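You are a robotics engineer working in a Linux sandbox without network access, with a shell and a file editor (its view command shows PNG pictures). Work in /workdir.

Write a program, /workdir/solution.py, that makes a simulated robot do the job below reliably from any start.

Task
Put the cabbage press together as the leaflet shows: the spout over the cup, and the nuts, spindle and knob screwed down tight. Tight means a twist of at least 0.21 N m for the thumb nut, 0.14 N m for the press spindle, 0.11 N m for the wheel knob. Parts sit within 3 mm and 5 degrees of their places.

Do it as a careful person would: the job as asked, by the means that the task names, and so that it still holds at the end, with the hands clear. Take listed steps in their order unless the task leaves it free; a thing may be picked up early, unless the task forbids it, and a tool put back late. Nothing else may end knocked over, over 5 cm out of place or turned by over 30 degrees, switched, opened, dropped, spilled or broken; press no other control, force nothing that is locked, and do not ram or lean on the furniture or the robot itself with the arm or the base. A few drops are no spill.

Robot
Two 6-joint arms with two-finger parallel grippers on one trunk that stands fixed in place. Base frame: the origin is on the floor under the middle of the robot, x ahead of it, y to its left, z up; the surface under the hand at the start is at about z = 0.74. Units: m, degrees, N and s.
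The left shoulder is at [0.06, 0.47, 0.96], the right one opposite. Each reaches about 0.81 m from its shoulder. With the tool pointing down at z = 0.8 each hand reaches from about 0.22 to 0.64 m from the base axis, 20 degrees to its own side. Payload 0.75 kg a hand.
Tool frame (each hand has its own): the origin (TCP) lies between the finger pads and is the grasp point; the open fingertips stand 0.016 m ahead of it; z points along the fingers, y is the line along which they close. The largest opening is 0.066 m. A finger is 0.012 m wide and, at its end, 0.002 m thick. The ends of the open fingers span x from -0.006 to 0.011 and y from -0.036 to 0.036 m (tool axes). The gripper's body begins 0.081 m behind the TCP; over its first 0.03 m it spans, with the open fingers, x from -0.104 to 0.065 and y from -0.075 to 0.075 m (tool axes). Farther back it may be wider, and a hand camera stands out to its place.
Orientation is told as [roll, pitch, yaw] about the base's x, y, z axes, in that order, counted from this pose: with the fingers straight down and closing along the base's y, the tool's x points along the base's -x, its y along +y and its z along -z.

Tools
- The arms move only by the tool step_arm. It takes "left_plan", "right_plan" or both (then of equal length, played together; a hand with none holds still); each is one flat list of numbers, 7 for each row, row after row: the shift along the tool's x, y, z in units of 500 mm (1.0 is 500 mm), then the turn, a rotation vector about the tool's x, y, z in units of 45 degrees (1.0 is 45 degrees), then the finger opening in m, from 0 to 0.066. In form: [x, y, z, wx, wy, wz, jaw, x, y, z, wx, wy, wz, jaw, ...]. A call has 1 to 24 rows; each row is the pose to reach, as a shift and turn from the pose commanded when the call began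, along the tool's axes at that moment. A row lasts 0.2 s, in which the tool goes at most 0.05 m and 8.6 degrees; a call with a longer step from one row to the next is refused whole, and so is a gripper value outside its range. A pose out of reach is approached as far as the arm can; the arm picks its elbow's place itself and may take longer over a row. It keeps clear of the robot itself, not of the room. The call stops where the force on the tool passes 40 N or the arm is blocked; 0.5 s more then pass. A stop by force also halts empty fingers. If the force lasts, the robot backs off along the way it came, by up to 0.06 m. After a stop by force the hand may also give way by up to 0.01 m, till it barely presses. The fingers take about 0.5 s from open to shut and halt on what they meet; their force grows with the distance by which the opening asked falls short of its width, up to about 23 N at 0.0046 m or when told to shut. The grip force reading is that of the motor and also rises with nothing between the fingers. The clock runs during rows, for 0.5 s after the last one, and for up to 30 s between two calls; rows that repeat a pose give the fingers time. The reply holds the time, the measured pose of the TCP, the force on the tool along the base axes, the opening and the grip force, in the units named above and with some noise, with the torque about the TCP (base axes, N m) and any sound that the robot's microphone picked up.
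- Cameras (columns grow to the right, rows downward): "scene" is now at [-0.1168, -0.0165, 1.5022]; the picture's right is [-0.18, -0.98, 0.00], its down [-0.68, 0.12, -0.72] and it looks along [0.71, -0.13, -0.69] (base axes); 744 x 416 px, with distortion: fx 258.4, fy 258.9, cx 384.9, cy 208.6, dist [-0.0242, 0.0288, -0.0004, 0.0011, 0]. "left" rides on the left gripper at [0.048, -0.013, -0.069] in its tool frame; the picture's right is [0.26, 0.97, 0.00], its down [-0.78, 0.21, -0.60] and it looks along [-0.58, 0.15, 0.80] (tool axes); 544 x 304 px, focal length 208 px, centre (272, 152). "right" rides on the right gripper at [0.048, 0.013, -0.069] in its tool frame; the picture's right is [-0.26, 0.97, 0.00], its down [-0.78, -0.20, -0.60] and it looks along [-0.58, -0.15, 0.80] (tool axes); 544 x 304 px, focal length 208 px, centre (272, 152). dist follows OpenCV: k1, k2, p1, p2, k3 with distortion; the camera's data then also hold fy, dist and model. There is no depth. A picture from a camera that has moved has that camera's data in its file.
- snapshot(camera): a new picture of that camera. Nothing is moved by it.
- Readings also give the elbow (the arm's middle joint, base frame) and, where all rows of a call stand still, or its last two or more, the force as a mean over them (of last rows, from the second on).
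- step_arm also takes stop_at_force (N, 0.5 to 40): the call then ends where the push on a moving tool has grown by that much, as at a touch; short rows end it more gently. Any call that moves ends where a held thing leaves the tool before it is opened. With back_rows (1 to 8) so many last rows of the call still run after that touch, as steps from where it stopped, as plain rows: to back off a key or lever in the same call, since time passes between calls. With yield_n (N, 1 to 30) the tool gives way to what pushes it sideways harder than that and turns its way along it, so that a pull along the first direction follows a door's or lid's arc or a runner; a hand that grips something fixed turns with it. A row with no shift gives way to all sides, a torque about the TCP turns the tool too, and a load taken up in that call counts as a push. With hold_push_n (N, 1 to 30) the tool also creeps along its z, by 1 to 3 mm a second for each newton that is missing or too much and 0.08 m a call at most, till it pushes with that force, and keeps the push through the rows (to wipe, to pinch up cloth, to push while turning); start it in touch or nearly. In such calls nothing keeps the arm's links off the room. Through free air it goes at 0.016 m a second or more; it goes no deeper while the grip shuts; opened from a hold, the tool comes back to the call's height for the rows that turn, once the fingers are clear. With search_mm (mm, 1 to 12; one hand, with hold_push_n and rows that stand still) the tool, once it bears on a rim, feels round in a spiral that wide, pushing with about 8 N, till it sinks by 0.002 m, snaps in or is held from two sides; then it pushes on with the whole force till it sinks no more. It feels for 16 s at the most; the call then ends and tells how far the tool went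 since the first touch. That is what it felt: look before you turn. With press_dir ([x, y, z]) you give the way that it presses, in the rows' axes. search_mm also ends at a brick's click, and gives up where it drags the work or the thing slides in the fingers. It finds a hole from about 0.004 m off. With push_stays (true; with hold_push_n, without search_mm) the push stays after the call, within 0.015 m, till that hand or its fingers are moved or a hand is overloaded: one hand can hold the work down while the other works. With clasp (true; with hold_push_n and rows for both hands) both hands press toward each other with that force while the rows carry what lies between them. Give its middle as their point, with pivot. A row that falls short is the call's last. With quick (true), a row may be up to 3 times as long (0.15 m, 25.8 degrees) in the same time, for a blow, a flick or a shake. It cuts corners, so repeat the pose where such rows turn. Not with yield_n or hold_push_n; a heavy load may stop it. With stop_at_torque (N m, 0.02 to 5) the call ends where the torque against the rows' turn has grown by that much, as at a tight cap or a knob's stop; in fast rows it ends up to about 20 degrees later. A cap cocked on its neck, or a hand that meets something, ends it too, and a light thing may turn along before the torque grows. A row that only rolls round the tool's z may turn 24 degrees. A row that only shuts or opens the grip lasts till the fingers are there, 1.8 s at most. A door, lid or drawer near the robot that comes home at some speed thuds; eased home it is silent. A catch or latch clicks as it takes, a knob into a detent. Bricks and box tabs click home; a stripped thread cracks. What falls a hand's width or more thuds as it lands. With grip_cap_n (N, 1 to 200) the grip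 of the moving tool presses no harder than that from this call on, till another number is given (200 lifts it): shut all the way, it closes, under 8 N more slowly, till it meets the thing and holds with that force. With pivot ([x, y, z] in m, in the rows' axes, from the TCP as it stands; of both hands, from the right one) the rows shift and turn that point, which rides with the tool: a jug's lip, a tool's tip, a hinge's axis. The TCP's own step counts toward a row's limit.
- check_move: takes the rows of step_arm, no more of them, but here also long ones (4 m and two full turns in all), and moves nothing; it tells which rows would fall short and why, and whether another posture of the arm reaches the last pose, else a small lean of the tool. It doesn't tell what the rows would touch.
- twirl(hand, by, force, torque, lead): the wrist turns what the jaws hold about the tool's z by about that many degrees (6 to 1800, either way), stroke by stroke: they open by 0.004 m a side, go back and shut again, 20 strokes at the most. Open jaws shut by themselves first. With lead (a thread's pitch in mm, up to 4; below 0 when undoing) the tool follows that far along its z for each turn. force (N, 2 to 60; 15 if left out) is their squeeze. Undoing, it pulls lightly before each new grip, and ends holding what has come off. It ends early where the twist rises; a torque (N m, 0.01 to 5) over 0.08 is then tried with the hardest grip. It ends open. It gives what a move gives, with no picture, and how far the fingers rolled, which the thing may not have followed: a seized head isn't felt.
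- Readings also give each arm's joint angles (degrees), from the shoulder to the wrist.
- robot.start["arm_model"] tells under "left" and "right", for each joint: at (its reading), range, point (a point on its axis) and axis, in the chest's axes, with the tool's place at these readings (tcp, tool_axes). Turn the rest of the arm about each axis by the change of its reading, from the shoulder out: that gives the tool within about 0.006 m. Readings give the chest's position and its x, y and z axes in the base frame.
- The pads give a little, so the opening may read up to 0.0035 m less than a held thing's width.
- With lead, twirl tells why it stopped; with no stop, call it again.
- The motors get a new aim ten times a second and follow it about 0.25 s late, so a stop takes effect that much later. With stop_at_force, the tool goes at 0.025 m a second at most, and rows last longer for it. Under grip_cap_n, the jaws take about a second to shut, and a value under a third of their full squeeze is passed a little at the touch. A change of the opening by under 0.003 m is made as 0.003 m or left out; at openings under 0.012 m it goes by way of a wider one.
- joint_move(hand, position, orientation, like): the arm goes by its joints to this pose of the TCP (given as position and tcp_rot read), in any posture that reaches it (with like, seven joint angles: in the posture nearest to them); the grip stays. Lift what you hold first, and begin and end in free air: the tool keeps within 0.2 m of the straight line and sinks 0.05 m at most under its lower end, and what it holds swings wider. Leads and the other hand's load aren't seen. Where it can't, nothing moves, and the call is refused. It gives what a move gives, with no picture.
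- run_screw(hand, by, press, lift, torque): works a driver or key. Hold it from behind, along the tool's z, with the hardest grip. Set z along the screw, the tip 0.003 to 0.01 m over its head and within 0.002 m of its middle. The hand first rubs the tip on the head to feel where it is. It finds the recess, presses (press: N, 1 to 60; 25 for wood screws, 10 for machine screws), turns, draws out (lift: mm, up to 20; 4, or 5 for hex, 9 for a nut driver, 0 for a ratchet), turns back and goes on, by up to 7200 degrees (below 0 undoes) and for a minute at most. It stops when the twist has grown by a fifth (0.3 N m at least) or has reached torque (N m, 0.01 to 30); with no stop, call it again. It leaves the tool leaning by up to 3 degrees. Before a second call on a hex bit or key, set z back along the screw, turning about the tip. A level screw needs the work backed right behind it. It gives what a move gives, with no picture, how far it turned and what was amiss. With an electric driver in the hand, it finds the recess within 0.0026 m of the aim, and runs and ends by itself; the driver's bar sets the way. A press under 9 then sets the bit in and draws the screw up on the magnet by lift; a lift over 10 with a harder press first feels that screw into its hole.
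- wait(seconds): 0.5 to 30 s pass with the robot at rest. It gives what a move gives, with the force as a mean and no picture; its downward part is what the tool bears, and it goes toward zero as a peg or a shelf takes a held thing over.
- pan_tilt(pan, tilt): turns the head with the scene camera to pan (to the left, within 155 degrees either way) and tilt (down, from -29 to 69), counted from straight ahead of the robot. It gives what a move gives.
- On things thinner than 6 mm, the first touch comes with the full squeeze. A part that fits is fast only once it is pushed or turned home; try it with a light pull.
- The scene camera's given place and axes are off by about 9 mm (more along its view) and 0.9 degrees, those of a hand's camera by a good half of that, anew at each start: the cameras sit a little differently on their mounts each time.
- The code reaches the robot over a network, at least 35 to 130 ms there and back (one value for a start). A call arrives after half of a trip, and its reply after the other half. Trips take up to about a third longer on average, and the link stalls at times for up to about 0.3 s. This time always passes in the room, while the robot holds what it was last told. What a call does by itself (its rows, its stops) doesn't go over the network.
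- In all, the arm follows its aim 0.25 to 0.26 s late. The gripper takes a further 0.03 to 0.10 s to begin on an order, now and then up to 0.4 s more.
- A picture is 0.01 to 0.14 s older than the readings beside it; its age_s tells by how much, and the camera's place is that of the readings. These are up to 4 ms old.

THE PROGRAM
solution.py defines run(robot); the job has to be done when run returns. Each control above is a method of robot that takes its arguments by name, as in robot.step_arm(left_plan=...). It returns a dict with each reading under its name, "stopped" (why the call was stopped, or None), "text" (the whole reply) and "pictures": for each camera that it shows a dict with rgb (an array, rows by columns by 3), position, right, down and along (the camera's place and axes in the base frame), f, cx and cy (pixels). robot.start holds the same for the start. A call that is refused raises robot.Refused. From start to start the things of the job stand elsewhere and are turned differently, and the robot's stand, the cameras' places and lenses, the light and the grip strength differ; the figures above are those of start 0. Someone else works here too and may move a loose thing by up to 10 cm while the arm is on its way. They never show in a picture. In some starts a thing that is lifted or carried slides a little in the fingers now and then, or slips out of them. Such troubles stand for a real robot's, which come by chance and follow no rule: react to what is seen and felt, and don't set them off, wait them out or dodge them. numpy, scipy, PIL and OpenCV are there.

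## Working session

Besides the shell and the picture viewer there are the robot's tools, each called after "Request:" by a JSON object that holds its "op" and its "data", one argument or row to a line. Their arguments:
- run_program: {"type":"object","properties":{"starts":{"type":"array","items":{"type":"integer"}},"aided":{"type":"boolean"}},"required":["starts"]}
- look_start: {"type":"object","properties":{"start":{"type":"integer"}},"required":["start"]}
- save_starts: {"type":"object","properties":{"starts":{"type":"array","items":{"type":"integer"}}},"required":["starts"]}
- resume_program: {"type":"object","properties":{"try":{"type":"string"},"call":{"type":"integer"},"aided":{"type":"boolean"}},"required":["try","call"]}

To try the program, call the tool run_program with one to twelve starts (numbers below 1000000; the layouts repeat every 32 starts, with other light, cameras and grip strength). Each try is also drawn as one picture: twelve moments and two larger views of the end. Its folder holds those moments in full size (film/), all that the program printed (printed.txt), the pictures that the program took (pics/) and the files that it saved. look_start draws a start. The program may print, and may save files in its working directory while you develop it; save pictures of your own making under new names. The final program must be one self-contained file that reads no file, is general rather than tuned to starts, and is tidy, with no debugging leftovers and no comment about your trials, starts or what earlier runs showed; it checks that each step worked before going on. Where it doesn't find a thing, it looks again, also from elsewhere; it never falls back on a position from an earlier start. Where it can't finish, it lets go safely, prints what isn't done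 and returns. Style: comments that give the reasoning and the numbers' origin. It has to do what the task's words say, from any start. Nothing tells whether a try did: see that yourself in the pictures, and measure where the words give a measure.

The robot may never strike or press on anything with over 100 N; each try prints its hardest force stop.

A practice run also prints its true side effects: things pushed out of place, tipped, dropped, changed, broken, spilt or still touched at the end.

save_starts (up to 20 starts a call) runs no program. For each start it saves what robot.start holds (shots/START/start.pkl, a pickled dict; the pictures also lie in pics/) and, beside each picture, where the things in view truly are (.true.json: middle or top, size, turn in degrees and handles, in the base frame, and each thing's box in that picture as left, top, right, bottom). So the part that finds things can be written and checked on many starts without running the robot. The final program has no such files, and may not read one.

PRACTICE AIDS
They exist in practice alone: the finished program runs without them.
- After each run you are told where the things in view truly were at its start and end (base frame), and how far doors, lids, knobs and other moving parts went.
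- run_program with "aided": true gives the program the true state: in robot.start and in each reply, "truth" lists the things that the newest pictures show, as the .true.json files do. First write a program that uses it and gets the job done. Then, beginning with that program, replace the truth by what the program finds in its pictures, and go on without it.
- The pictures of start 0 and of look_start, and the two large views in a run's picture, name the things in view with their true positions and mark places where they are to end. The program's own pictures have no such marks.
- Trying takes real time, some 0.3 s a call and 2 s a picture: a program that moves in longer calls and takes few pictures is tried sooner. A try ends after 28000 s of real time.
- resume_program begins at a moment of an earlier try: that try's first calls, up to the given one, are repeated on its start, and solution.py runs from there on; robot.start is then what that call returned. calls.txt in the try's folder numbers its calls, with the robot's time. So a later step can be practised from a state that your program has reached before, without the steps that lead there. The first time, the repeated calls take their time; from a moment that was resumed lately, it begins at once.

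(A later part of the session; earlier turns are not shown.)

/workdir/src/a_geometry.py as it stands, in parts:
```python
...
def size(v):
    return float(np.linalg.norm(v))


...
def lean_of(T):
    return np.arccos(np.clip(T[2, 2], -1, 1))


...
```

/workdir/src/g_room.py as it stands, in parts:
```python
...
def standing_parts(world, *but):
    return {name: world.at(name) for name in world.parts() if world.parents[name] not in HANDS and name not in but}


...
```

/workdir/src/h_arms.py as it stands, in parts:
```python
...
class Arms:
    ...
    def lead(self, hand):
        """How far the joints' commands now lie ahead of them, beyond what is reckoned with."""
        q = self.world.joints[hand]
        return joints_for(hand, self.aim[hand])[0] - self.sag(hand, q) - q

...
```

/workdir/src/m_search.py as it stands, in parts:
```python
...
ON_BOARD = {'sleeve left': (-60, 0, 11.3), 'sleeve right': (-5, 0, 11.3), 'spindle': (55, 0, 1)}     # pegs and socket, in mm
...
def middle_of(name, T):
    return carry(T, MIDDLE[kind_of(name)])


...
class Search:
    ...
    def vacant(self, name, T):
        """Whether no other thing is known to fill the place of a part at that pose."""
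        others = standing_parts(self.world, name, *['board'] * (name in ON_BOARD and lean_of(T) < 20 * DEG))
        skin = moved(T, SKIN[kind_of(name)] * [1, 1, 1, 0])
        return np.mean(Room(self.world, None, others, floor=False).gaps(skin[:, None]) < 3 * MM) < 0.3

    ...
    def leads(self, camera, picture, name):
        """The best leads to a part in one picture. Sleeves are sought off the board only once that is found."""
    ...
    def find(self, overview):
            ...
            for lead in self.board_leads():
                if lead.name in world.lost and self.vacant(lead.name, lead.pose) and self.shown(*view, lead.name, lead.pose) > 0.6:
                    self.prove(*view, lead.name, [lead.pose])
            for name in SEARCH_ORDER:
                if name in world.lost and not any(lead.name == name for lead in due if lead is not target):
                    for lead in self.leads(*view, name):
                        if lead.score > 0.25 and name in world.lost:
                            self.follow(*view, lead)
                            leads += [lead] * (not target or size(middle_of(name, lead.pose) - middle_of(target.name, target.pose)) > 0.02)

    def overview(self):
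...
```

```bash
cd /workdir; cat src/j_skills.py src/k_screws.py
```

```text
from i_eyes import *

# ----------------------------------------------------------------------------
# Taking parts up and putting them in their places.
# ----------------------------------------------------------------------------

PRESS = 5 * MM                           # overtravel that makes the soft arm bear on a thing with about 3 N


class Carrying:
    """One part on its way in one hand."""

    def __init__(self, arms, eyes, name, hand):
        self.arms, self.eyes, self.world, self.name, self.hand = arms, eyes, arms.world, name, hand
        self.cameras, self.parent, self.target = [hand], None, None

    def check(self, stopped, doing):
        if stopped:
            raise Trouble(f'{doing} the {self.name}: {stopped}')

    def take(self, move, rise):
        """Grip the part and lift it straight up."""
        arms, world, name, hand = self.arms, self.world, self.name, self.hand
        arms.jaw[hand] = min(move.width + AIR, WIDE)
        arms.travel(hand, backed_off(world.at(name) @ move.grip))
        for distance in (0.02, 0):
            if not self.eyes.look(hand, name):
                world.lost.add(name)
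                raise Trouble(f'the {name} is not where it was')
            arms.settle(hand, backed_off(world.at(name) @ move.grip, distance), across=1.5 * MM, tries=2 if distance else 4)
        self.eyes.look(hand, name)
        arms.grip(hand, 0)
        if abs(world.opening[hand] - move.width + 1 * MM) > 3.5 * MM:
            world.lost.add(name)
            raise Trouble(f'the grip on the {name} is {world.opening[hand] / MM:.0f} mm wide')
        world.attach(name, hand)
        world.loosen(name, world.play(name, (0.7, 2, 0.7), (1, 1.5, 1)))
        self.check(arms.glide(hand, shifted(world.at(hand), rise * EZ)), 'lifting')
        self.eyes.look(hand, name)
        note('   in hand', (step_between(inverse(move.grip), world.poses[name]) / ([MM] * 3 + [DEG] * 3)).round(1))  #dev

    def foot(self):
        return self.world.poses[self.name][:3, 3]

    def goal(self):
        return self.world.at(self.parent) @ self.target

    def miss(self):
        """Where the part's foot is, seen from its goal."""
        return self.world.at(self.name)[:3, 3] - self.goal()[:3, 3]

    def tool_for(self, height):
        return shifted(self.goal(), height * EZ) @ inverse(self.world.poses[self.name])

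    def look(self):
        for camera in self.cameras:
            self.eyes.look_at_press(camera, self.name) if self.parent else self.eyes.look(camera, self.name)
        note('   AT', self.name, (self.miss() / MM).round(1), 'lean', (self.world.at(self.name)[:2, 2] / DEG).round(1)); truth_of(kind_of(self.name))  #dev

    def arrive(self, stop, parent):
        """Carry the part to above the stop's best pose for it."""
        world, goal = self.world, best_goal(stop, self.hand)
        if goal is None:
            raise Trouble(f'the {self.name} lies badly in the hand')
        self.parent, self.target = parent, inverse(world.at(parent)) @ goal
        self.arms.travel(self.hand, self.tool_for(stop.rise))
        world.loosen(self.name, world.play(self.name, (0.3, 0.1, 0.3), (0.7, 0.7, 0.3)))

    def call_watcher(self, height):
        """The other hand's camera comes to see the guide from the side."""
        if len(self.cameras) == 1 and self.eyes.face(OTHER[self.hand], self.goal()[:3, 3] + height * EZ, 0.2, 55 * DEG):
            self.cameras.append(OTHER[self.hand])

    def line_up(self, height):
        """Bring the part over its guide, by what the cameras see."""
        for above, across in ((12 * MM, 2 * MM), (5 * MM, 1 * MM)):
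            self.look()
            if self.miss()[2] > height + above - 4 * MM or above < 6 * MM:
                self.arms.settle(self.hand, self.tool_for(height + above), self.foot(), across, upward=3 * MM)

    def bear_down(self, height, within):
        """Lower the part to that height, and wiggle it while it is held up. True if it got there."""
        arms = self.arms
        self.check(arms.dip(self.hand, self.foot(), self.miss()[2] - height + PRESS), 'lowering')
        for radius in (1.2, 2.2, 3.2):
            note('   DOWN', self.name, (self.miss() / MM).round(1), 'wanted', round(height / MM, 1))  #dev
            if self.miss()[2] < height + within:
                break
            self.check(arms.wiggle(self.hand, self.foot(), self.goal()[:3, 3], radius * MM, PRESS + 1 * MM), 'wiggling')
        self.world.loosen(self.name, self.world.play(self.name, (0.5, 0.1, 0.5), (0.5, 1, 0.3)))
        self.look()
        return self.miss()[2] < height + within

    def enter(self, entry):
        """Get the part into the guide that begins that far over its goal."""
        depth = min(entry, 4 * MM)
        for _ in range(4):
            self.line_up(entry)
            if self.bear_down(entry - depth, 2 * MM) and size(self.miss()[:2]) < (2.5 if depth else 1.5) * MM:
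                return
            self.check(self.arms.dip(self.hand, self.foot(), -0.008), 'lifting')
            self.call_watcher(entry)
        raise Trouble(f'the {self.name} does not go in')

    def sink(self):
        """Lower the part along its guide, by stretches short enough that a jam stays gentle."""
        for _ in range(9):
            left = self.miss()[2]
            if left < 10 * MM:
                break
            wanted = max(left - 0.035, 5 * MM)
            self.check(self.arms.glide(self.hand, self.tool_for(wanted), 0.008), 'lowering')
            if self.miss()[2] > wanted + 8 * MM:
                self.bear_down(self.miss()[2] - 4 * MM, 1.5 * MM)
        if self.miss()[2] > 2 * MM and not self.bear_down(0, 3 * MM) and self.miss()[2] > 8 * MM:
            raise Trouble(f'the {self.name} does not go all the way down')

    def release(self):
        arms, world, hand = self.arms, self.world, self.hand
        arms.relax(hand)                 # a push that is left would jerk the opening fingers
        world.attach(self.name, None)
        arms.grip(hand, world.opening[hand] + AIR + 1 * MM)
        world.loosen(self.name, doubt(1, 1.5))
        self.check(arms.glide(hand, backed_off(world.at(hand))), 'leaving')

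    def build_in(self, watched):
        """Put the part on its seat in the press."""
        world, name, entry = self.world, self.name, SEATS[self.name].entry * MM
        self.arrive(seat_stop(world, name), 'base')
        if watched:
            self.call_watcher(entry)
        self.enter(entry)
        self.sink()
        self.release()
        if entry > 8 * MM:               # a long guide holds the part on its axis, however it has turned in the fingers
            world.loosen(name, doubt(np.array([3, 3, 1]), 3))
            upright = pose(self.goal()[:3, 3], about(2, yaw_of(world.at(name))))
            world.assume(name, 'base', upright, np.eye(6)[[0, 1, 3, 4]], (1 * MM, 1 * MM, 1 * DEG, 1 * DEG))

    def lay_down(self, stop):
        """Put the part on the table."""
        self.arrive(stop, None)
        self.look()
        self.arms.settle(self.hand, self.tool_for(8 * MM), self.foot(), across=4 * MM, upward=3 * MM, tries=2)
        self.check(self.arms.glide(self.hand, self.tool_for(-PRESS), 0.004), 'lowering')
        self.release()
        self.world.assume(self.name, None, self.goal(), np.eye(6)[2:5], (0.3 * MM, 0.3 * DEG, 0.3 * DEG))
        self.look()


def slide(arms, eyes, goal, ways):
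    """Slide the press to a goal with a hand on each rod; ways are the hands' poses along the way."""
    world, planned = arms.world, arms.world.at('base')

    def pose_of(hand, k):
        return shifted(ways[hand][k], post_of(hand, start) - post_of(hand, planned))

    start = planned
    for hand in HANDS:
        arms.jaw[hand] = POST_OPENING
        arms.travel(hand, ways[hand][0] @ pose(-BACK_OFF * EZ))
        if 'base' not in eyes.look_at_press(hand):
            raise Trouble('the press is not where it was')
    start = world.at('base')
    for hand in HANDS:
        arms.settle(hand, pose_of(hand, 0), across=2.5 * MM, upward=5 * MM, tries=2)
        arms.jaw[hand] = 0
    arms.play({hand: [arms.aim[hand]] for hand in HANDS})
    held = {hand: world.at(hand)[:3, 3] - post_of(hand, start) for hand in HANDS}
    try:
        if min(world.opening.values()) < 3.5 * MM:
            raise Trouble('a hand has missed its rod')
        # The press takes 15 to 25 N. The soft arms lag by what they pull, so that is added and then trimmed.
        pull = 11 * unit((goal - start)[:3, 3] * [1, 1, 0])
        ends = {hand: pose(post_of(hand, goal) + held[hand], ways[hand][-1, :3, :3]) for hand in HANDS}
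        stopped = arms.haul({hand: [pose_of(hand, k) for k in range(1, len(ways[hand]) - 1)] + [ends[hand]] for hand in HANDS}, pull)
        trims = np.zeros((2, 3))
        for _ in range(4):
            misses = np.array([(ends[hand] - world.at(hand))[:3, 3] * [1, 1, 0] for hand in HANDS])
            misses[:, 1] = misses[:, 1].mean()                   # the rods' distance cannot change
            note('   SLID', (misses[:, :2] / MM).round(1).tolist())  #dev
            if stopped or np.abs(misses).max() < 3.5 * MM:
                break
            trims += np.clip(1.4 * misses, -0.012, 0.012)        # the joints' friction takes part of each trim
            stopped = arms.haul({hand: [shifted(ends[hand], trim)] for hand, trim in zip(HANDS, trims)}, pull)
        if stopped:
            raise Trouble(f'sliding the press: {stopped}')
    finally:
        arms.relax(*HANDS)
        left, right = (world.at(hand)[:3, 3] - held[hand] for hand in HANDS)
        now = standing(*(left + right)[:2] / 2, np.arctan2(*(left - right)[1::-1]) - np.pi / 2)
        world.loosen('base', doubt(np.array([5, 5, 0]), np.array([0, 0, 2.5])), step_between(start, now) * [1, 1, 0, 0, 0, 1])
        arms.jaw = dict.fromkeys(HANDS, POST_OPENING)
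        arms.play({hand: [arms.aim[hand]] for hand in HANDS})
        for hand in HANDS:
            arms.glide(hand, world.at(hand) @ pose(-BACK_OFF * EZ))
    for hand in HANDS:
        eyes.look_at_press(hand)
from j_skills import *

# ----------------------------------------------------------------------------
# Screwing down, by strokes of the wrist's roll with the fingers upright on the part's axis.
# ----------------------------------------------------------------------------

# Pitch and length of each thread in mm, from the parts' descent, and the task's twist in N m.
Thread = namedtuple('Thread', 'pitch length tight')
THREADS = dict(nut=Thread(1.25, 7, 0.21), spindle=Thread(6, 30, 0.14), knob=Thread(1.25, 7.5, 0.11))
STROKE = 158 * DEG                       # to either side of the roll's middle


def upright(hand, point, roll=0.0):
    """The pose with the fingers straight down at a point and the wrist's roll at that angle."""
    return pose(point, aimed(heading_to(hand, point), 0, roll))


def rolled(T, angle, pitch=0.0):
    """The rows that roll the tool from a pose, 23.5 degrees at a time, and follow a thread."""
    count = int(np.ceil(abs(angle) / (23.5 * DEG)))
    return [T @ pose(EZ * pitch * MM * part / (2 * np.pi), about(2, part)) for part in angle * np.arange(1, count + 1) / count]


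class Screwing:
    """One part being screwed down by one hand."""

    def __init__(self, arms, eyes, name):
        self.arms, self.eyes, self.world, self.name = arms, eyes, arms.world, name
        self.thread, self.hold = THREADS[kind_of(name)], HOLDS[kind_of(name)][0]
        self.seat = pose((SEATS[name].place - self.thread.length * EZ) * MM)
        self.hand = min(HANDS, key=lambda hand: range_to(hand, self.world.at(name)[:3, 3]))
        self.width = self.hold.width * MM
        self.frictions = [0.14]          # what the roll reads while it turns freely, in N m
        self.wary = 0                    # short steps still to be made after a stop by torque

    def twist(self):
        return self.arms.reading[self.hand + '_moment'][2] - np.median(self.frictions)

    def roll(self):
        return self.world.joints[self.hand][5]

    def to_go(self):
        return (self.world.at(self.name) - self.world.at('base') @ self.seat)[2, 3]

    def grip_pose(self):
        """Over the thread's axis, with the wrist wound back and the fingertips clear of what the part comes down on."""
        place = (self.world.at('base') @ self.seat)[:3, 3] + EZ * max(self.to_go() + (self.hold.height + self.hold.ahead) * MM, 21 * MM)
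        return upright(self.hand, place, self.world.offsets[self.hand][5] - STROKE)

    def turn_by(self, angle, press, **options):
        """Roll the wrist; True if the rising twist stopped it."""
        arms, hand, before = self.arms, self.hand, self.roll()
        start = arms.aim[hand] @ pose(press * EZ)
        stopped = arms.play({hand: [start] * (press > 0) + rolled(start, angle, self.thread.pitch)}, **options)
        note('   ROLL', round(angle / DEG), 'at', round(self.roll() / DEG), 'M', arms.reading[hand + '_moment'][2], round(self.twist(), 2), (stopped or '')[:60])  #dev
        if stopped and 'torque' not in stopped:
            raise Trouble(f'turning the {self.name}: {stopped}')
        sunk = (self.roll() - before) / (2 * np.pi) * self.thread.pitch
        self.world.loosen(self.name, doubt(np.array([0, 0, 0.4 * sunk]), 0), -sunk * MM * np.eye(6)[2])
        return bool(stopped)

    def stroke(self):
        """Grip and turn as far as the wrist goes; True once the part is tight."""
        arms, hand = self.arms, self.hand
        wanted = 1.6 * self.thread.tight + 0.06      # friction grows with the load, and the reading scatters
        arms.settle(hand, self.grip_pose(), across=1.5 * MM, upward=2 * MM, tries=3)
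        arms.grip(hand, 0)
        if abs(self.world.opening[hand] - self.width) > 4 * MM:
            raise Trouble(f'the grip on the {self.name} is {self.world.opening[hand] / MM:.0f} mm wide')
        press, twist, loaded = 2 * MM, 0, []     # a slight push keeps the part on its thread
        while self.roll() < STROKE - 2 * DEG:
            # A stop by torque may fail to come, and fingers that slip for long walk off the part. So the last
            # millimetres go in short steps, as do those after such a stop, with a reading at rest after each.
            free, room = (self.to_go() / MM - 1.5) / self.thread.pitch * 2 * np.pi, STROKE - self.roll()
            if free > 30 * DEG and twist < 0.07 and self.wary <= 0:
                self.wary = 3 * self.turn_by(min(free, room), press, stop_at_torque=0.05)
                press = 0
                if self.wary:
                    continue
            else:
                step = 20 if twist < 0.07 and self.wary < 3 else np.clip((wanted - twist) / 0.02, 3, 8)
                self.turn_by(min(step * DEG, room), press)
                self.wary -= 1
            press, twist = 0, self.twist()
            if abs(twist) < 0.07:
                self.frictions.append(arms.reading[hand + '_moment'][2])
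            loaded = loaded + [twist] if twist > 0.07 or loaded and max(loaded) > 0.2 else []
            if twist >= wanted:
                return True
            if len(loaded) >= 10 or loaded and twist < max(loaded) - 0.12:       # the fingers slip
                return max(loaded) >= self.thread.tight + 0.06
        return False

    def run(self):
        arms, world, hand = self.arms, self.world, self.hand
        arms.travel(OTHER[hand], PARK[OTHER[hand]])          # the camera's bracket sweeps a wide circle
        arms.jaw[hand] = self.width + 17 * MM
        arms.travel(hand, shifted(self.grip_pose(), 0.03 * EZ))
        for _ in range(int(self.thread.length / self.thread.pitch * np.pi / STROKE) + 5):
            self.eyes.look(hand, 'base', 'beam', self.name)
            note('   LEFT', self.name, round(self.to_go() / MM, 1)); truth_of(kind_of(self.name))  #dev
            tight = self.stroke()
            arms.grip(hand, self.width + 17 * MM)
            arms.regain_aim(hand)
            if tight:
                break
            back = -STROKE - self.roll()
            over = arms.straight(hand, self.grip_pose() @ pose(axes=about(2, -back)), 0.02)
            if arms.play({hand: over + rolled(over[-1], back)}):
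                raise Trouble(f'the {hand} wrist was stopped while it wound back')
        arms.glide(hand, shifted(world.at(hand), 0.04 * EZ), free=True)
        if not tight:
            raise Trouble(f'the {self.name} did not get tight')
```

```bash
cd /workdir; cat src/n_job.py; cat dev/mock.py; cat dev/t5.py; cat dev/rec.py
```

```text
from m_search import *

# ----------------------------------------------------------------------------
# The job.
# ----------------------------------------------------------------------------

WATCHED = ('sleeve', 'beam', 'spindle')  # the hand that holds these cannot see their guides well
PATIENCE = 4                             # troubles in a row before the job is given up


class Job:
    def __init__(self, robot):
        self.robot, self.world = robot, World(robot.start)
        self.arms = Arms(robot, self.world)
        self.eyes = Eyes(self.arms)
        self.search, self.bench = Search(self.arms, self.eyes), None
        self.todo, self.loose = list(SEATS), None        # loose: a screw that is on but not yet tight
        self.troubles, self.shaken = 0, False

    def seated(self, name):
        """Whether a part sits on its seat within what the task allows; a screw may be anywhere on its thread."""
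        T, seat = inverse(self.world.at('base')) @ self.world.at(name), SEATS[name]
        off, length = T[:3, 3] / MM - seat.place, THREADS.get(kind_of(name), Thread(0, 0, 0)).length
        turned = min(abs(wrap(yaw_of(T) - yaw * DEG)) for yaw in seat.yaws) if seat.yaws else 0
        note('   SEATED?', name, off.round(1), round(lean_of(T) / DEG, 1), round(turned / DEG, 1))  #dev
        return size(off[:2]) < 2.7 and -3 - length < off[2] < 3 and lean_of(T) < 4.5 * DEG and turned < 4 * DEG

    def inspect(self, name, cameras=()):
        """Whether the part is seen to sit right: by the cameras as they stand, else from two more sides."""
        seen = [name in self.eyes.look_at_press(camera, name) for camera in cameras]
        for hand in sorted(HANDS, key=lambda hand: range_to(hand, self.world.at(name)[:3, 3])):
            if any(seen) and self.seated(name):
                break
            if self.eyes.face(hand, middle_of(name, self.world.at(name)), 0.2, 35 * DEG):
                seen.append(name in self.eyes.look_at_press(hand, name))
        truth_of(kind_of(name))  #dev
        if not any(seen):
            self.world.drop(name)
        return any(seen) and self.seated(name)

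    def accept(self, name):
        """The part is in: from now on it goes with the press."""
        world = self.world
        world.attach(name, 'base')
        seat = pose(carry(world.at('base'), np.multiply(SEATS[name].place, MM)), about(2, yaw_of(world.at(name))))
        ways = [0, 1, 3, 4] + [2] * (kind_of(name) not in THREADS)
        world.assume(name, 'base', seat, np.eye(6)[ways], np.array([0.7 * MM, 0.7 * MM, 0.5 * MM, 0.5 * DEG, 0.5 * DEG])[ways])
        self.todo.remove(name)
        self.loose, self.troubles = name if kind_of(name) in THREADS else None, 0

    def rise(self, name):
        """How far a part must go straight up to come free."""
        T = inverse(self.world.at('base')) @ self.world.at(name)
        on_guide = size(T[:2, 3] / MM - SEATS[name].place[:2]) < 15
        return max(LIFT, on_guide * ((SEATS[name].place[2] + SEATS[name].entry) * MM + HOVER - T[2, 3]))

    def act(self, action):
        what, name, how = action
        note('ACTION', what, name, (how.hand, round(how.cost, 1), how.goal[:3, 3], 'tilt', round(np.degrees(np.arccos(-(how.goal @ how.grip)[2, 2])))) if what != 'slide' else how[0][:3, 3], 't', S['t'])  #dev
        if what == 'slide':
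            return slide(self.arms, self.eyes, *how)
        carrying = Carrying(self.arms, self.eyes, name, how.hand)
        carrying.take(how, self.rise(name))
        if what == 'relay':
            self.bench.relays[name] += 1
            return carrying.lay_down(Stop(self.world, name, how.goal))
        carrying.build_in(watched=kind_of(name) in WATCHED or self.troubles > 0)
        if not self.inspect(name, carrying.cameras):
            raise Trouble(f'the {name} does not sit right')
        self.accept(name)

    def away(self):
        return size((self.world.at('base') - self.bench.home)[:2, 3]) > NEAR_HOME + 5 * MM

    def clear_hand(self, hand):
        """Lay down what the hand holds; else open it and draw it back."""
        world, arms, name = self.world, self.arms, self.world.held(hand)
        arms.relax(hand)
        if name:
            carrying = Carrying(arms, self.eyes, name, hand)
            carrying.check(arms.glide(hand, shifted(world.at(hand), self.rise(name) * EZ)), 'lifting')
            self.eyes.look(hand, name)
            carrying.lay_down(self.bench.aside_stop(name, [world.at('base'), self.bench.home]))
        elif world.at(hand)[2, 3] < PARK[hand][2, 3] - 0.05:
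            if arms.jaw[hand] == 0:
                arms.grip(hand, world.opening[hand] + AIR)
            arms.glide(hand, backed_off(world.at(hand), 0.06))

    def regroup(self):
        """After a trouble: free the hands and see how things lie."""
        for hand in sorted(HANDS, key=lambda hand: bool(self.world.held(hand))):
            self.clear_hand(hand)
        self.search.update()
        if self.loose and not self.inspect(self.loose):
            self.world.attach(self.loose, None)
            self.todo, self.loose = [self.loose] + self.todo, None

    def step(self):
        if self.bench is None:
            self.bench = Bench(self.world, self.search.survey())
        elif self.shaken:
            self.regroup()
        elif self.loose:
            Screwing(self.arms, self.eyes, self.loose).run()
            self.loose, self.troubles = None, 0
        else:
            action = self.bench.next_action(self.todo) if self.todo else self.bench.way_home()
            if action is None:
                raise Trouble(f'no way was found to bring the {self.todo[0] if self.todo else "press"} to its place')
            self.act(action)
        self.shaken = False

    def run(self):
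        while (self.todo or self.loose or self.shaken or self.away()) and self.troubles <= PATIENCE:
            checkpoint(self, f'{self.todo[:1]} {self.loose}')  #dev
            try:
                self.step()
            except (Trouble, self.robot.Refused) as trouble:
                print(f'Trouble: {trouble}.')
                note('TROUBLE', trouble); truth_of('')  #dev
                self.troubles, self.shaken = self.troubles + 1, True
        for hand in HANDS:
            self.arms.travel(hand, PARK[hand])
        print('left:', self.todo, self.loose)  #dev
"""mock.py LAYOUT.. : the job on a kinematic stand-in, with fits replaced by the truth. Finds crashes and planning dead ends."""
import sys; sys.path[:0]=['/workdir/dev','/workdir/src']
from rec import *
import n_job,i_eyes,m_search
from n_job import *
import dry,lay,traceback,json
class Refused(Exception): pass
def layout(s,w):
    f=f'/workdir/dev/layouts/{s%32}.pkl'
    if os.path.exists(f):
        P,front=pickle.load(open(f,'rb'))
        for n,T in P.items(): w.add(n,T,doubt(1,1))
        return front
    dry.fill(w,dry.merged(lay.things(s)),spin=np.random.default_rng(s).uniform(0,6.28)); b=w.at('base')[:3,3]; w.add('leaflet',standing(b[0]+.165,b[1]),doubt(1,1)); return b[0]-.25
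class Robot:
    Refused=Refused
    def __init__(s,n):
        s.start=pickle.load(open(f'/workdir/shots/{n%32}/start.pkl','rb')); w=World(s.start); s.front=layout(n,w); s.T={k:w.at(k) for k in w.parts()}
        s.q={h:w.joints[h].copy() for h in HANDS}; s.cmd={h:tool_at(h,s.q[h]+sag(h,s.q[h],0)) for h in HANDS}; s.open=dict.fromkeys(HANDS,.066); s.held=dict.fromkeys(HANDS); s.on=set(); s.t=0; s.M=dict.fromkeys(HANDS,0.); s.wind={}; s.worst=(1,''); s.events=[]
    def reading(s,stopped=None):
        r=dict(time_s=round(s.t,1),stopped=stopped,text=stopped or '')
        for h in HANDS:
            T=tool_at(h,s.q[h]); r[h+'_position']=T[:3,3]; r[h+'_tcp_rot']=Rotation.from_matrix(T[:3,:3]@FINGERS_DOWN).as_euler('xyz',degrees=True)
            r.update({h+'_ft_force':[0,0,0],h+'_moment':[0,0,s.M[h]],h+'_gripper_width':s.open[h],h+'_gripper_force':33 if s.held[h] else 0,h+'_joint angles':[0]*7})
        return r
    def seat(s,n): return s.T['base']@pose(np.multiply(SEATS[n].place,MM))
    def go(s,h,T):
        c,sp=joints_for(h,T); q=s.q[h]; A=tool_at(h,q)
        if joints_for(h,T)[0][4]<5*DEG: print('wrist straight')
        n=s.held[h][0] if s.held[h] else None
        for _ in range(3):
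            g=sag(h,q,WEIGHT.get(kind_of(n or 'x'),0)); f=FRICTION+LOADED_FRICTION*abs(g); q=np.clip(s.q[h],c-g-f,c-g+f)
        d=q[5]-s.q[h][5]; s.q[h]=q; B=tool_at(h,q)
        if n and n!='base':
            if n in s.on and kind_of(n) in THREADS:
                th=THREADS[kind_of(n)]; z=s.T[n][2,3]-d/2/np.pi*th.pitch*MM; lo=s.seat(n)[2,3]-th.length*MM
                s.wind[n]=s.wind.get(n,0)+max(lo-z,0)/MM/th.pitch*360; s.T[n][2,3]=max(z,lo); s.M[h]=.14+min(.45,.026*s.wind[n])
            else:
                s.T[n]=B@s.held[h][1]; near=size((s.T[n]-s.seat(n))[:2,3])<6*MM; lo=s.seat(n)[2,3] if near else resting(n,s.T[n])[2,3]-(0.004 if n=='spindle' else 0)
                if s.T[n][2,3]<lo and B[2,3]<A[2,3]+1e-4:
                    B=shifted(B,(lo-s.T[n][2,3])*EZ); s.q[h]=joints_for(h,B)[0]; s.T[n]=B@s.held[h][1]
    def jaw(s,h,j):
        T=tool_at(h,s.q[h])
        if s.held[h] and j>s.open[h]:
            n=s.held[h][0]; s.held[h]=None
            if n!='base' and n not in s.on:
                if size((s.T[n]-s.seat(n))[:2,3])<3*MM: s.T[n]=pose(s.seat(n)[:3,3],about(2,yaw_of(s.T[n]))); s.on.add(n)
                else: s.T[n]=pose((*s.T[n][:2,3],0),about(2,yaw_of(s.T[n]) if n!='spindle' else np.arctan2(s.T[n][1,2],s.T[n][0,2])))@resting(n,s.T[n])
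        if not s.held[h]:
            if j<s.open[h]:
                ys=np.linspace(-s.open[h]/2,s.open[h]/2,133)
                for z in (.008,.011):
                  for x in (0,.002,-.002):
                    P=carry(T,np.c_[0*ys+x,ys,0*ys+z])
                    for n,U in s.T.items():
                        if s.held[h]: break
                        ins=np.min([so.distance(carry(inverse(U@so.frame),P)) for so in SHAPES[kind_of(n)]],0)<0
                        if n=='base': ins=np.min([so.distance(carry(inverse(U@so.frame),carry(T,np.c_[0*ys+x,ys,0*ys+z-.006]))) for so in SHAPES['base']],0)<0
                        if ins.any() and np.ptp(ys[ins])>j:
                            post=abs(carry(inverse(s.T['base']),T[:3,3])[2]-.07)<.04 and (n=='base' or 'sleeve' in n and n in s.on)
                            s.open[h]=np.ptp(ys[ins])+.0003; s.held[h]=('base',T[:3,3]-post_of(h,s.T['base'])) if post else (n,inverse(T)@U)
                            if n in s.on and kind_of(n) not in THREADS and not post: s.on.remove(n)
            if not s.held[h]: s.open[h]=j
    def step_arm(s,left_plan=None,right_plan=None,**o):
        plans={h:np.reshape(p,(-1,7)) for h,p in (('left',left_plan),('right',right_plan)) if p is not None}; c0=dict(s.cmd); s.t+=.7
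        for h,p in plans.items():
            assert len(p)<=24; Ts=[np.eye(4)]+[pose(r[:3]*.5,turn(r[3:6]*45*DEG)) for r in p]
            for A,B in zip(Ts,Ts[1:]):
                d=step_between(A,B)
                if size(d[:3])>.0501 or size(d[3:])>(24 if size(d[:3])<.001 else 8.61)*DEG: raise Refused(f'row too long {d}')
        for k in range(len(next(iter(plans.values())))):
            s.t+=.2
            for h,p in plans.items():
                r=p[k]; s.cmd[h]=c0[h]@pose(r[:3]*.5,turn(r[3:6]*45*DEG)); s.go(h,s.cmd[h]); s.jaw(h,r[6])
                if not s.held[h] or k%2==0:
                    g=Room(None,h,{n:T for n,T in s.T.items() if not(s.held[h] and (n==s.held[h][0] or s.held[h][0]=='base' and n in s.on))}).gaps(arm_cloud(h,s.q[h],s.open[h]))
                    if g<s.worst[0]: s.worst=(float(g),f't={s.t:.0f}')
            if all(s.held[h] and s.held[h][0]=='base' for h in HANDS):
                l,r=(tool_at(h,s.q[h])[:3,3]-s.held[h][1] for h in HANDS); B=standing(*(l+r)[:2]/2,np.arctan2(*(l-r)[1::-1])-np.pi/2); D=B@inverse(s.T['base'])
                for n in s.on: s.T[n]=D@s.T[n]
                s.T['base']=B
        return s.reading()
    def joint_move(s,hand,position,orientation,like=None):
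        s.cmd[hand]=pose(position,Rotation.from_euler('xyz',orientation,degrees=True).as_matrix()@FINGERS_DOWN); s.go(hand,s.cmd[hand]); s.t+=.9; return s.reading()
    def pan_tilt(s,**k): return s.reading()
def picture(s,camera): s.arms.robot.t+=.2; return None
def fit(s,camera,pic,name):
    w,R=s.world,s.arms.robot
    if name in HANDS or name not in R.T: return None
    if camera!='scene':
        p=carry(inverse(w.at(camera+' camera')),carry(w.at(name),MIDDLE[kind_of(name)]))
        if p[2]<0 or abs(p[0]/p[2])>1.5 or abs(p[1]/p[2])>1.: return None
    if size((R.T[name]-w.at(name))[:3,3])>.02: return False
    w.loosen(name,doubt(1,1)); w.assume(name,None,R.T[name],np.eye(6),[.1*MM]*3+[.1*DEG]*3)
    for h in HANDS: w.offsets[h]*=0; w.slop[h]*=0
    w.poses[name]=inverse(w.at(w.parents[name]))@R.T[name]; return True
def survey(s):
    R=s.arms.robot; s.world.cov*=1e-6
    for n,T in R.T.items(): s.world.add(n,T.copy(),doubt(1,1))
    for h in HANDS: s.arms.play({h:s.arms.line(h,shifted(s.arms.aim[h],max(1.06-s.arms.aim[h][2,3],0)*EZ))}); s.arms.play({h:s.arms.line(h,PARK[h])})
    return R.front
def refind(s,*a):
    R=s.arms.robot
    for n,T in R.T.items():
        if n in s.world.poses and s.world.parents[n] is None: s.world.add(n,T.copy(),doubt(1,1))
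    for h in HANDS: s.arms.travel(h,PARK[h])
    s.world.lost.clear()
Eyes.picture,Eyes.fit,Search.survey,Search.update=picture,fit,survey,refind
def one(n,verbose=False,hook=None):
    R=Robot(n); S['quiet']=not verbose; j=Job(R); acts=[]; act=j.act; t0=time.process_time()
    def rec(a):
        acts.append(f'>>({a.how[0][0,3]:.2f},{a.how[0][1,3]:.2f})' if a.what=='slide' else ('~' if a.what=='relay' else '')+f'{a.name[:2]}{a.name[-1]}:{a.how.hand[0]}{a.how.cost:.1f}')
        if hook: hook(R,j,a)
        return act(a)
    j.act=rec
    try: j.run(); end='done' if len(R.on)==12 else 'INCOMPLETE'
    except Trouble as t: end=f'TROUBLE {t}'
    except Exception: end='CRASH '+traceback.format_exc()[-900:]
    print(n,' '.join(acts),'|',end,f't={R.t:.0f} gap={R.worst[0]*1000:.0f}@{R.worst[1]} cpu={time.process_time()-t0:.0f}',flush=True)
if __name__=='__main__':
    for n in sys.argv[1:]:
        if n!='-v': one(int(n),'-v' in sys.argv)
from show import *
from m_search import *
import types
# replay of find()'s per-picture work on saved pictures
w,cam,shot,_=load('055_start135',32); pic=Picture(shot,white_balance(shot['rgb']))
arms=types.SimpleNamespace(world=w); s=Search(arms,Eyes(arms)); s.area=(0.17,-.32),(.6,.55)
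print(w.lost)
s.confirm(cam,pic)
for name in SEARCH_ORDER:
    t=time.time()
    for lead in s.leads(cam,pic,name):
        if lead.score>.25 and name in w.lost: s.follow(cam,pic,lead)
    for lead in s.board_leads():
        if lead.name in w.lost and s.vacant(lead.name,lead.pose) and s.shown(cam,pic,lead.name,lead.pose)>.6: s.prove(cam,pic,lead.name,[lead.pose])
    print(name,round(time.time()-t,1))
print(w.lost,s.seen_once.keys())
import sys; sys.path[:0]=['/workdir/dev','/workdir/src']
import pickle,copy,time,os,numpy as np
np.set_printoptions(precision=3,suppress=True,linewidth=200)
_f=None; S=dict(n=0,t=0.,stdout=not os.getcwd().startswith('/workdir/runs'),quiet=False,truth=None)
def note(*a):
    global _f
    if S['quiet']: return
    if S['stdout']: return print(*a)
    if _f is None: _f=open('log.txt','a')
    print(*a,file=_f,flush=True)
log=note
def note_call(arms,control,args):
    r=arms.reading; S['n']+=1; S['t']=r.get('time_s',0); hs=[h for h in('left','right') if h+'_plan' in args or args.get('hand')==h]
    o={k:(np.round(v,3).tolist() if isinstance(v,(list,float)) else v) for k,v in args.items() if not k.endswith('_plan') and k!='hand'}
    s=' '.join(f"{h[0].upper()} n={len(args.get(h+'_plan',[]))//7} p={(arms.world.at(h)[:3,3]*1000).round(1)} F={r[h+'_ft_force']} w={r[h+'_gripper_width']*1000:.1f}/{r[h+'_gripper_force']}" for h in hs)
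    if not S['stdout']:
        if control=='step_arm': S['pending']=(S['n'],hs,dict(arms.world.joints),{h:arms.world.held(h) for h in hs},bool(r['stopped']) or len(o)>0,{h:r[h+'_ft_force'] for h in hs})
    extra=[l for l in r['text'].split('\n') if l.strip() and not l.startswith(('time_s','left_','right_','chest','head','left joints','right joints','stops so far'))]
    note(f"      #{S['n']} t={S['t']} {control if control!='step_arm' else ''} {s} {o or ''} {'STOP '+r['stopped'] if r['stopped'] else ''} {' | '.join(extra)}")
def note_aim(arms):
    if not S['stdout']: pickle.dump((*S['pending'],dict(arms.aim)),open('lag.pkl','ab'))
def note_picture(world,camera,reply):
    S['n']+=1; S['truth']=reply.get('truth'); shot=reply['pictures'][camera]
    if not S['stdout']:
        import cv2
        w=copy.copy(world); w.cov=w.cov.astype(np.float32); os.makedirs('w',exist_ok=True)
        pickle.dump((w,camera,{k:v for k,v in shot.items() if k!='rgb'},S['truth']),open(f"w/{S['n']}.pkl",'wb'))
        cv2.imwrite(f"w/{S['n']}.png",shot['rgb'][...,::-1])
    note(f"      #{S['n']} picture {camera}")
def note_fit(fit,found):
    if found is None or not fit.count: return note(f"        fit {fit.name}: out of sight")
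    s=fit.step/([1e-3]*3+[np.pi/180]*3)
    note(f"        fit {fit.name}: {'ok ' if found else 'NO '} q={fit.quality:.2f} n={fit.count} sur={fit.surprise:.0f} step={s.round(1)}")
def checkpoint(job,label):
    note(f"==== {label} after call {S['n']} t={S['t']} cpu={time.process_time():.0f}")
    if not S['stdout']:
        r=job.arms.robot; job.arms.robot=job.robot=None; pickle.dump((job,S['n']),open(f"ck{S['n']}.pkl",'wb')); job.arms.robot=job.robot=r
def resume(robot,run,n):
    job,S['n']=pickle.load(open(f'/workdir/runs/{run}/ck{n}.pkl','rb')); job.arms.robot=job.robot=robot
    if not hasattr(job.arms,'roughness'): job.arms.bias={h:np.zeros(6) for h in('left','right')}; job.arms.roughness={h:np.ones(6) for h in('left','right')}
    job.__dict__.pop('hands',None)
    note('resumed',run,n,'time',robot.start.get('time_s')); return job
def truth_of(*words):
    for t in S['truth'] or []:
        if any(w in t['name'] for w in words): note('        TRUTH',t['name'],t['centre'],'yaw',t['yaw'],'tilt',t['tilt'],t['foot_top_z'],{k:v for k,v in t.items() if k not in('name','centre','yaw','tilt','foot_top_z','size','box')} or '')
def note_survey(world,front):
    if S['stdout']: return
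    pickle.dump(({n:world.at(n) for n in world.parts()},front),open('layout.pkl','wb')); note('SURVEYED t',S['t'],'front',round(front,3),'cpu',round(time.process_time()))
```

```bash
cd /workdir; export OMP_NUM_THREADS=1 OPENBLAS_NUM_THREADS=1
python3 - <<'E'
import re
p='src/m_search.py'; s=open(p).read()
s=s.replace("""        others = standing_parts(self.world, name, *['board'] * (name in ON_BOARD and lean_of(T) < 20 * DEG))
""","""        others = standing_parts(self.world, name, 'board' if name in ON_BOARD and lean_of(T) < 20 * DEG else None)
""")
s=s.replace("""                            leads += [lead] * (not target or size(middle_of(name, lead.pose) - middle_of(target.name, target.pose)) > 0.02)
""","""                            if not target or size(middle_of(name, lead.pose) - middle_of(target.name, target.pose)) > 0.02:
                                leads.append(lead)
""")
open(p,'w').write(s)
E
cd dev; time python3 t5.py 2>&1 | tail -60; cat sum.py; cat prv.py
```

```text
{'knob', 'wheel', 'spindle', 'basket', 'cup', 'sleeve right', 'pan', 'plunger', 'nut left', 'nut right', 'sleeve left', 'beam', 'board'}
        fit base: out of sight
        prove board: q=0.63 d=0.63 c=0.71 n=159 [ 0.52  -0.126  0.757] -82
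        prove board: q=0.51 d=0.34 c=0.70 n=159 [ 0.52  -0.126  0.757] 98
        prove board: q=0.62 d=0.62 c=0.73 n=157 [ 0.52  -0.126  0.757] -82
        prove sleeve left: q=0.72 d=0.72 c=0.53 n=59 [ 0.511 -0.067  0.812] -82
        prove sleeve right: q=0.64 d=0.64 c=0.45 n=70 [ 0.518 -0.122  0.812] -82
        prove spindle: q=0.23 d=0.23 c=0.18 n=51 [ 0.528 -0.174  0.779] -82
board 2.4
        prove spindle: q=0.23 d=0.23 c=0.18 n=51 [ 0.528 -0.174  0.779] -82
basket 0.3
        prove pan: q=0.46 d=0.20 c=0.50 n=62 [0.657 0.005 0.756] -97
        prove pan: q=0.39 d=0.39 c=0.37 n=56 [0.649 0.034 0.756] -128
        prove spindle: q=0.19 d=0.19 c=0.14 n=51 [ 0.529 -0.181  0.78 ] -82
pan 0.9
        prove spindle: q=0.23 d=0.23 c=0.18 n=51 [ 0.528 -0.174  0.779] -82
beam 0.9
        prove spindle: q=0.23 d=0.23 c=0.18 n=51 [ 0.528 -0.174  0.779] -82
plunger 0.2
        prove spindle: q=0.23 d=0.23 c=0.18 n=51 [ 0.528 -0.174  0.779] -82
wheel 0.4
        prove spindle: q=0.23 d=0.23 c=0.18 n=51 [ 0.528 -0.174  0.779] -82
sleeve left 0.0
        prove spindle: q=0.23 d=0.23 c=0.18 n=51 [ 0.528 -0.174  0.779] -82
sleeve right 0.0
        prove cup: q=0.01 d=0.01 c=0.64 n=33 [ 0.566 -0.116  0.751] 0
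        prove cup: q=0.24 d=0.24 c=0.29 n=34 [ 0.37  -0.217  0.751] 0
        prove spindle: q=0.23 d=0.23 c=0.18 n=51 [ 0.528 -0.174  0.779] -82
cup 0.2
        prove spindle: q=0.23 d=0.23 c=0.18 n=51 [ 0.528 -0.174  0.779] -82
knob 0.1
        prove spindle: q=0.86 d=0.86 c=0.64 n=62 [ 0.599 -0.19   0.755] 100
        prove spindle: q=0.60 d=0.60 c=0.52 n=61 [ 0.595 -0.192  0.753] 80
        prove spindle: q=0.71 d=0.71 c=0.54 n=63 [ 0.602 -0.191  0.751] 120
spindle 1.1
nut left 0.1
nut right 0.1
{'knob', 'wheel', 'basket', 'cup', 'pan', 'plunger', 'nut left', 'nut right', 'beam'} dict_keys(['board', 'sleeve left', 'sleeve right', 'spindle'])
"""sum.py RUN [STARTS]: one paragraph per start"""
import sys,glob,re; sys.path[:0]=['/workdir/dev','/workdir/src']
from rec import *
from g3_bench import *
from t2 import NAMES,merged
import lay
def errs(d,s):
    if not os.path.exists(d+'/layout.pkl'): return 'NO SURVEY'
    P,front=pickle.load(open(d+'/layout.pkl','rb')); tr=merged(lay.things(s%32)); o=''; off=np.zeros(2)
    for n,T in P.items():
        c=[np.array(t['centre']) for t in tr if NAMES.get(t['name'])==kind_of(n)]
        if not c or n=='leaflet': continue
        m=carry(T,MIDDLE[kind_of(n)]*([0,0,1] if n=='pan' else 1)); e=min(size((m-x)[:2]) for x in c)
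        if e>(.012 if n=='pan' else .008) or n[:3] in('sle','nut','cup','kno') and lean_of(T)>.2: o+=f' {n}:{e*1000:.0f}mm@({m[0]:.3f},{m[1]:.3f}) lean {lean_of(T)/DEG:.0f}'
    return f"front {front-P['base'][0,3]:.2f}"+o
for d in sorted(glob.glob(f'/workdir/runs/{sys.argv[1]}_start*'),key=lambda d:int(d.split('start')[1])):
    s=int(d.split('start')[1])
    if sys.argv[2:] and str(s) not in sys.argv[2:]: continue
    o=''
    for k,l in enumerate(open(d+'/log.txt'),1):
        if l.startswith('SURVEYED'): o+=f'S{float(l.split()[2]):.0f} '
        elif l.startswith('ACTION'):
            m=re.match(r"ACTION (put|relay) ([a-z ]+) \('(.)\w+', np.float64\(([-\d.]+)",l)
            if m: o+=('~' if m[1]=='relay' else '')+f'{m[2][:3]}{m[2].split()[1][0].upper() if " " in m[2] else ""}:{m[3]}{m[4]} '
            else: o+='>>'+','.join('%.2f'%float(x) for x in re.findall(r'-?\d+\.\d*',l)[:2])+' '
        elif l.startswith('TROUBLE'): o+=f'[{k}: {l[8:58].strip()}] '
        m=re.search(r' t=([\d.]+)',l)
        if m: t=m[1]
    print(f'{s}/{s%32}',errs(d,s),'|',o,'t',t)
import sys,glob,re,collections; sys.path[:0]=['/workdir/dev','/workdir/src']
from rec import *
from g3_bench import *
from t2 import NAMES,merged
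import lay
R=collections.defaultdict(lambda:([],[]))
for d in sum((sorted(glob.glob(f'/workdir/runs/{r}_start*')) for r in sys.argv[1:]),[]):
    s=int(d.split('start')[1]); tr=merged(lay.things(s%32)); best={}
    for l in open(d+'/log.txt'):
        if l.startswith('SURVEYED'): break
        if 'picture' in l: p=l.split()[0]
        m=re.search(r'prove ([a-z ]+): q=([\d.]+) d=([\d.]+) c=([\d.]+) n=(\d+) \[(.*)\] (-?\d+)',l)
        if m:
            k=kind_of(m[1]); x=np.array(m[6].split(),float); a=int(m[7])*DEG
            if k=='spindle' and x[2]>.745: pass
            pass
            e=min([size((x-t['centre'])[:2]) for t in tr if NAMES.get(t['name'])==k],default=0)
            key=p,k,e<(.017 if k in('pan','spindle') else .012); best[key]=max(best.get(key,(0,)),(float(m[3]),float(m[4]),s))
    for (p,k,ok),v in best.items(): R[k][ok].append((*v,p))
for k,(f,t) in R.items(): print(k,'TRUE',' '.join(f'{a:.2f}/{b:.1f}'+(f'({s}{p})' if a<.65 or b<.15 else '') for a,b,s,p in sorted(t)),' FALSE',' '.join(f'{a:.2f}/{b:.1f}' for a,b,*_ in sorted(f)[::-1][:6]))
real	0m7.537s
user	0m7.281s
sys	0m0.252s
```

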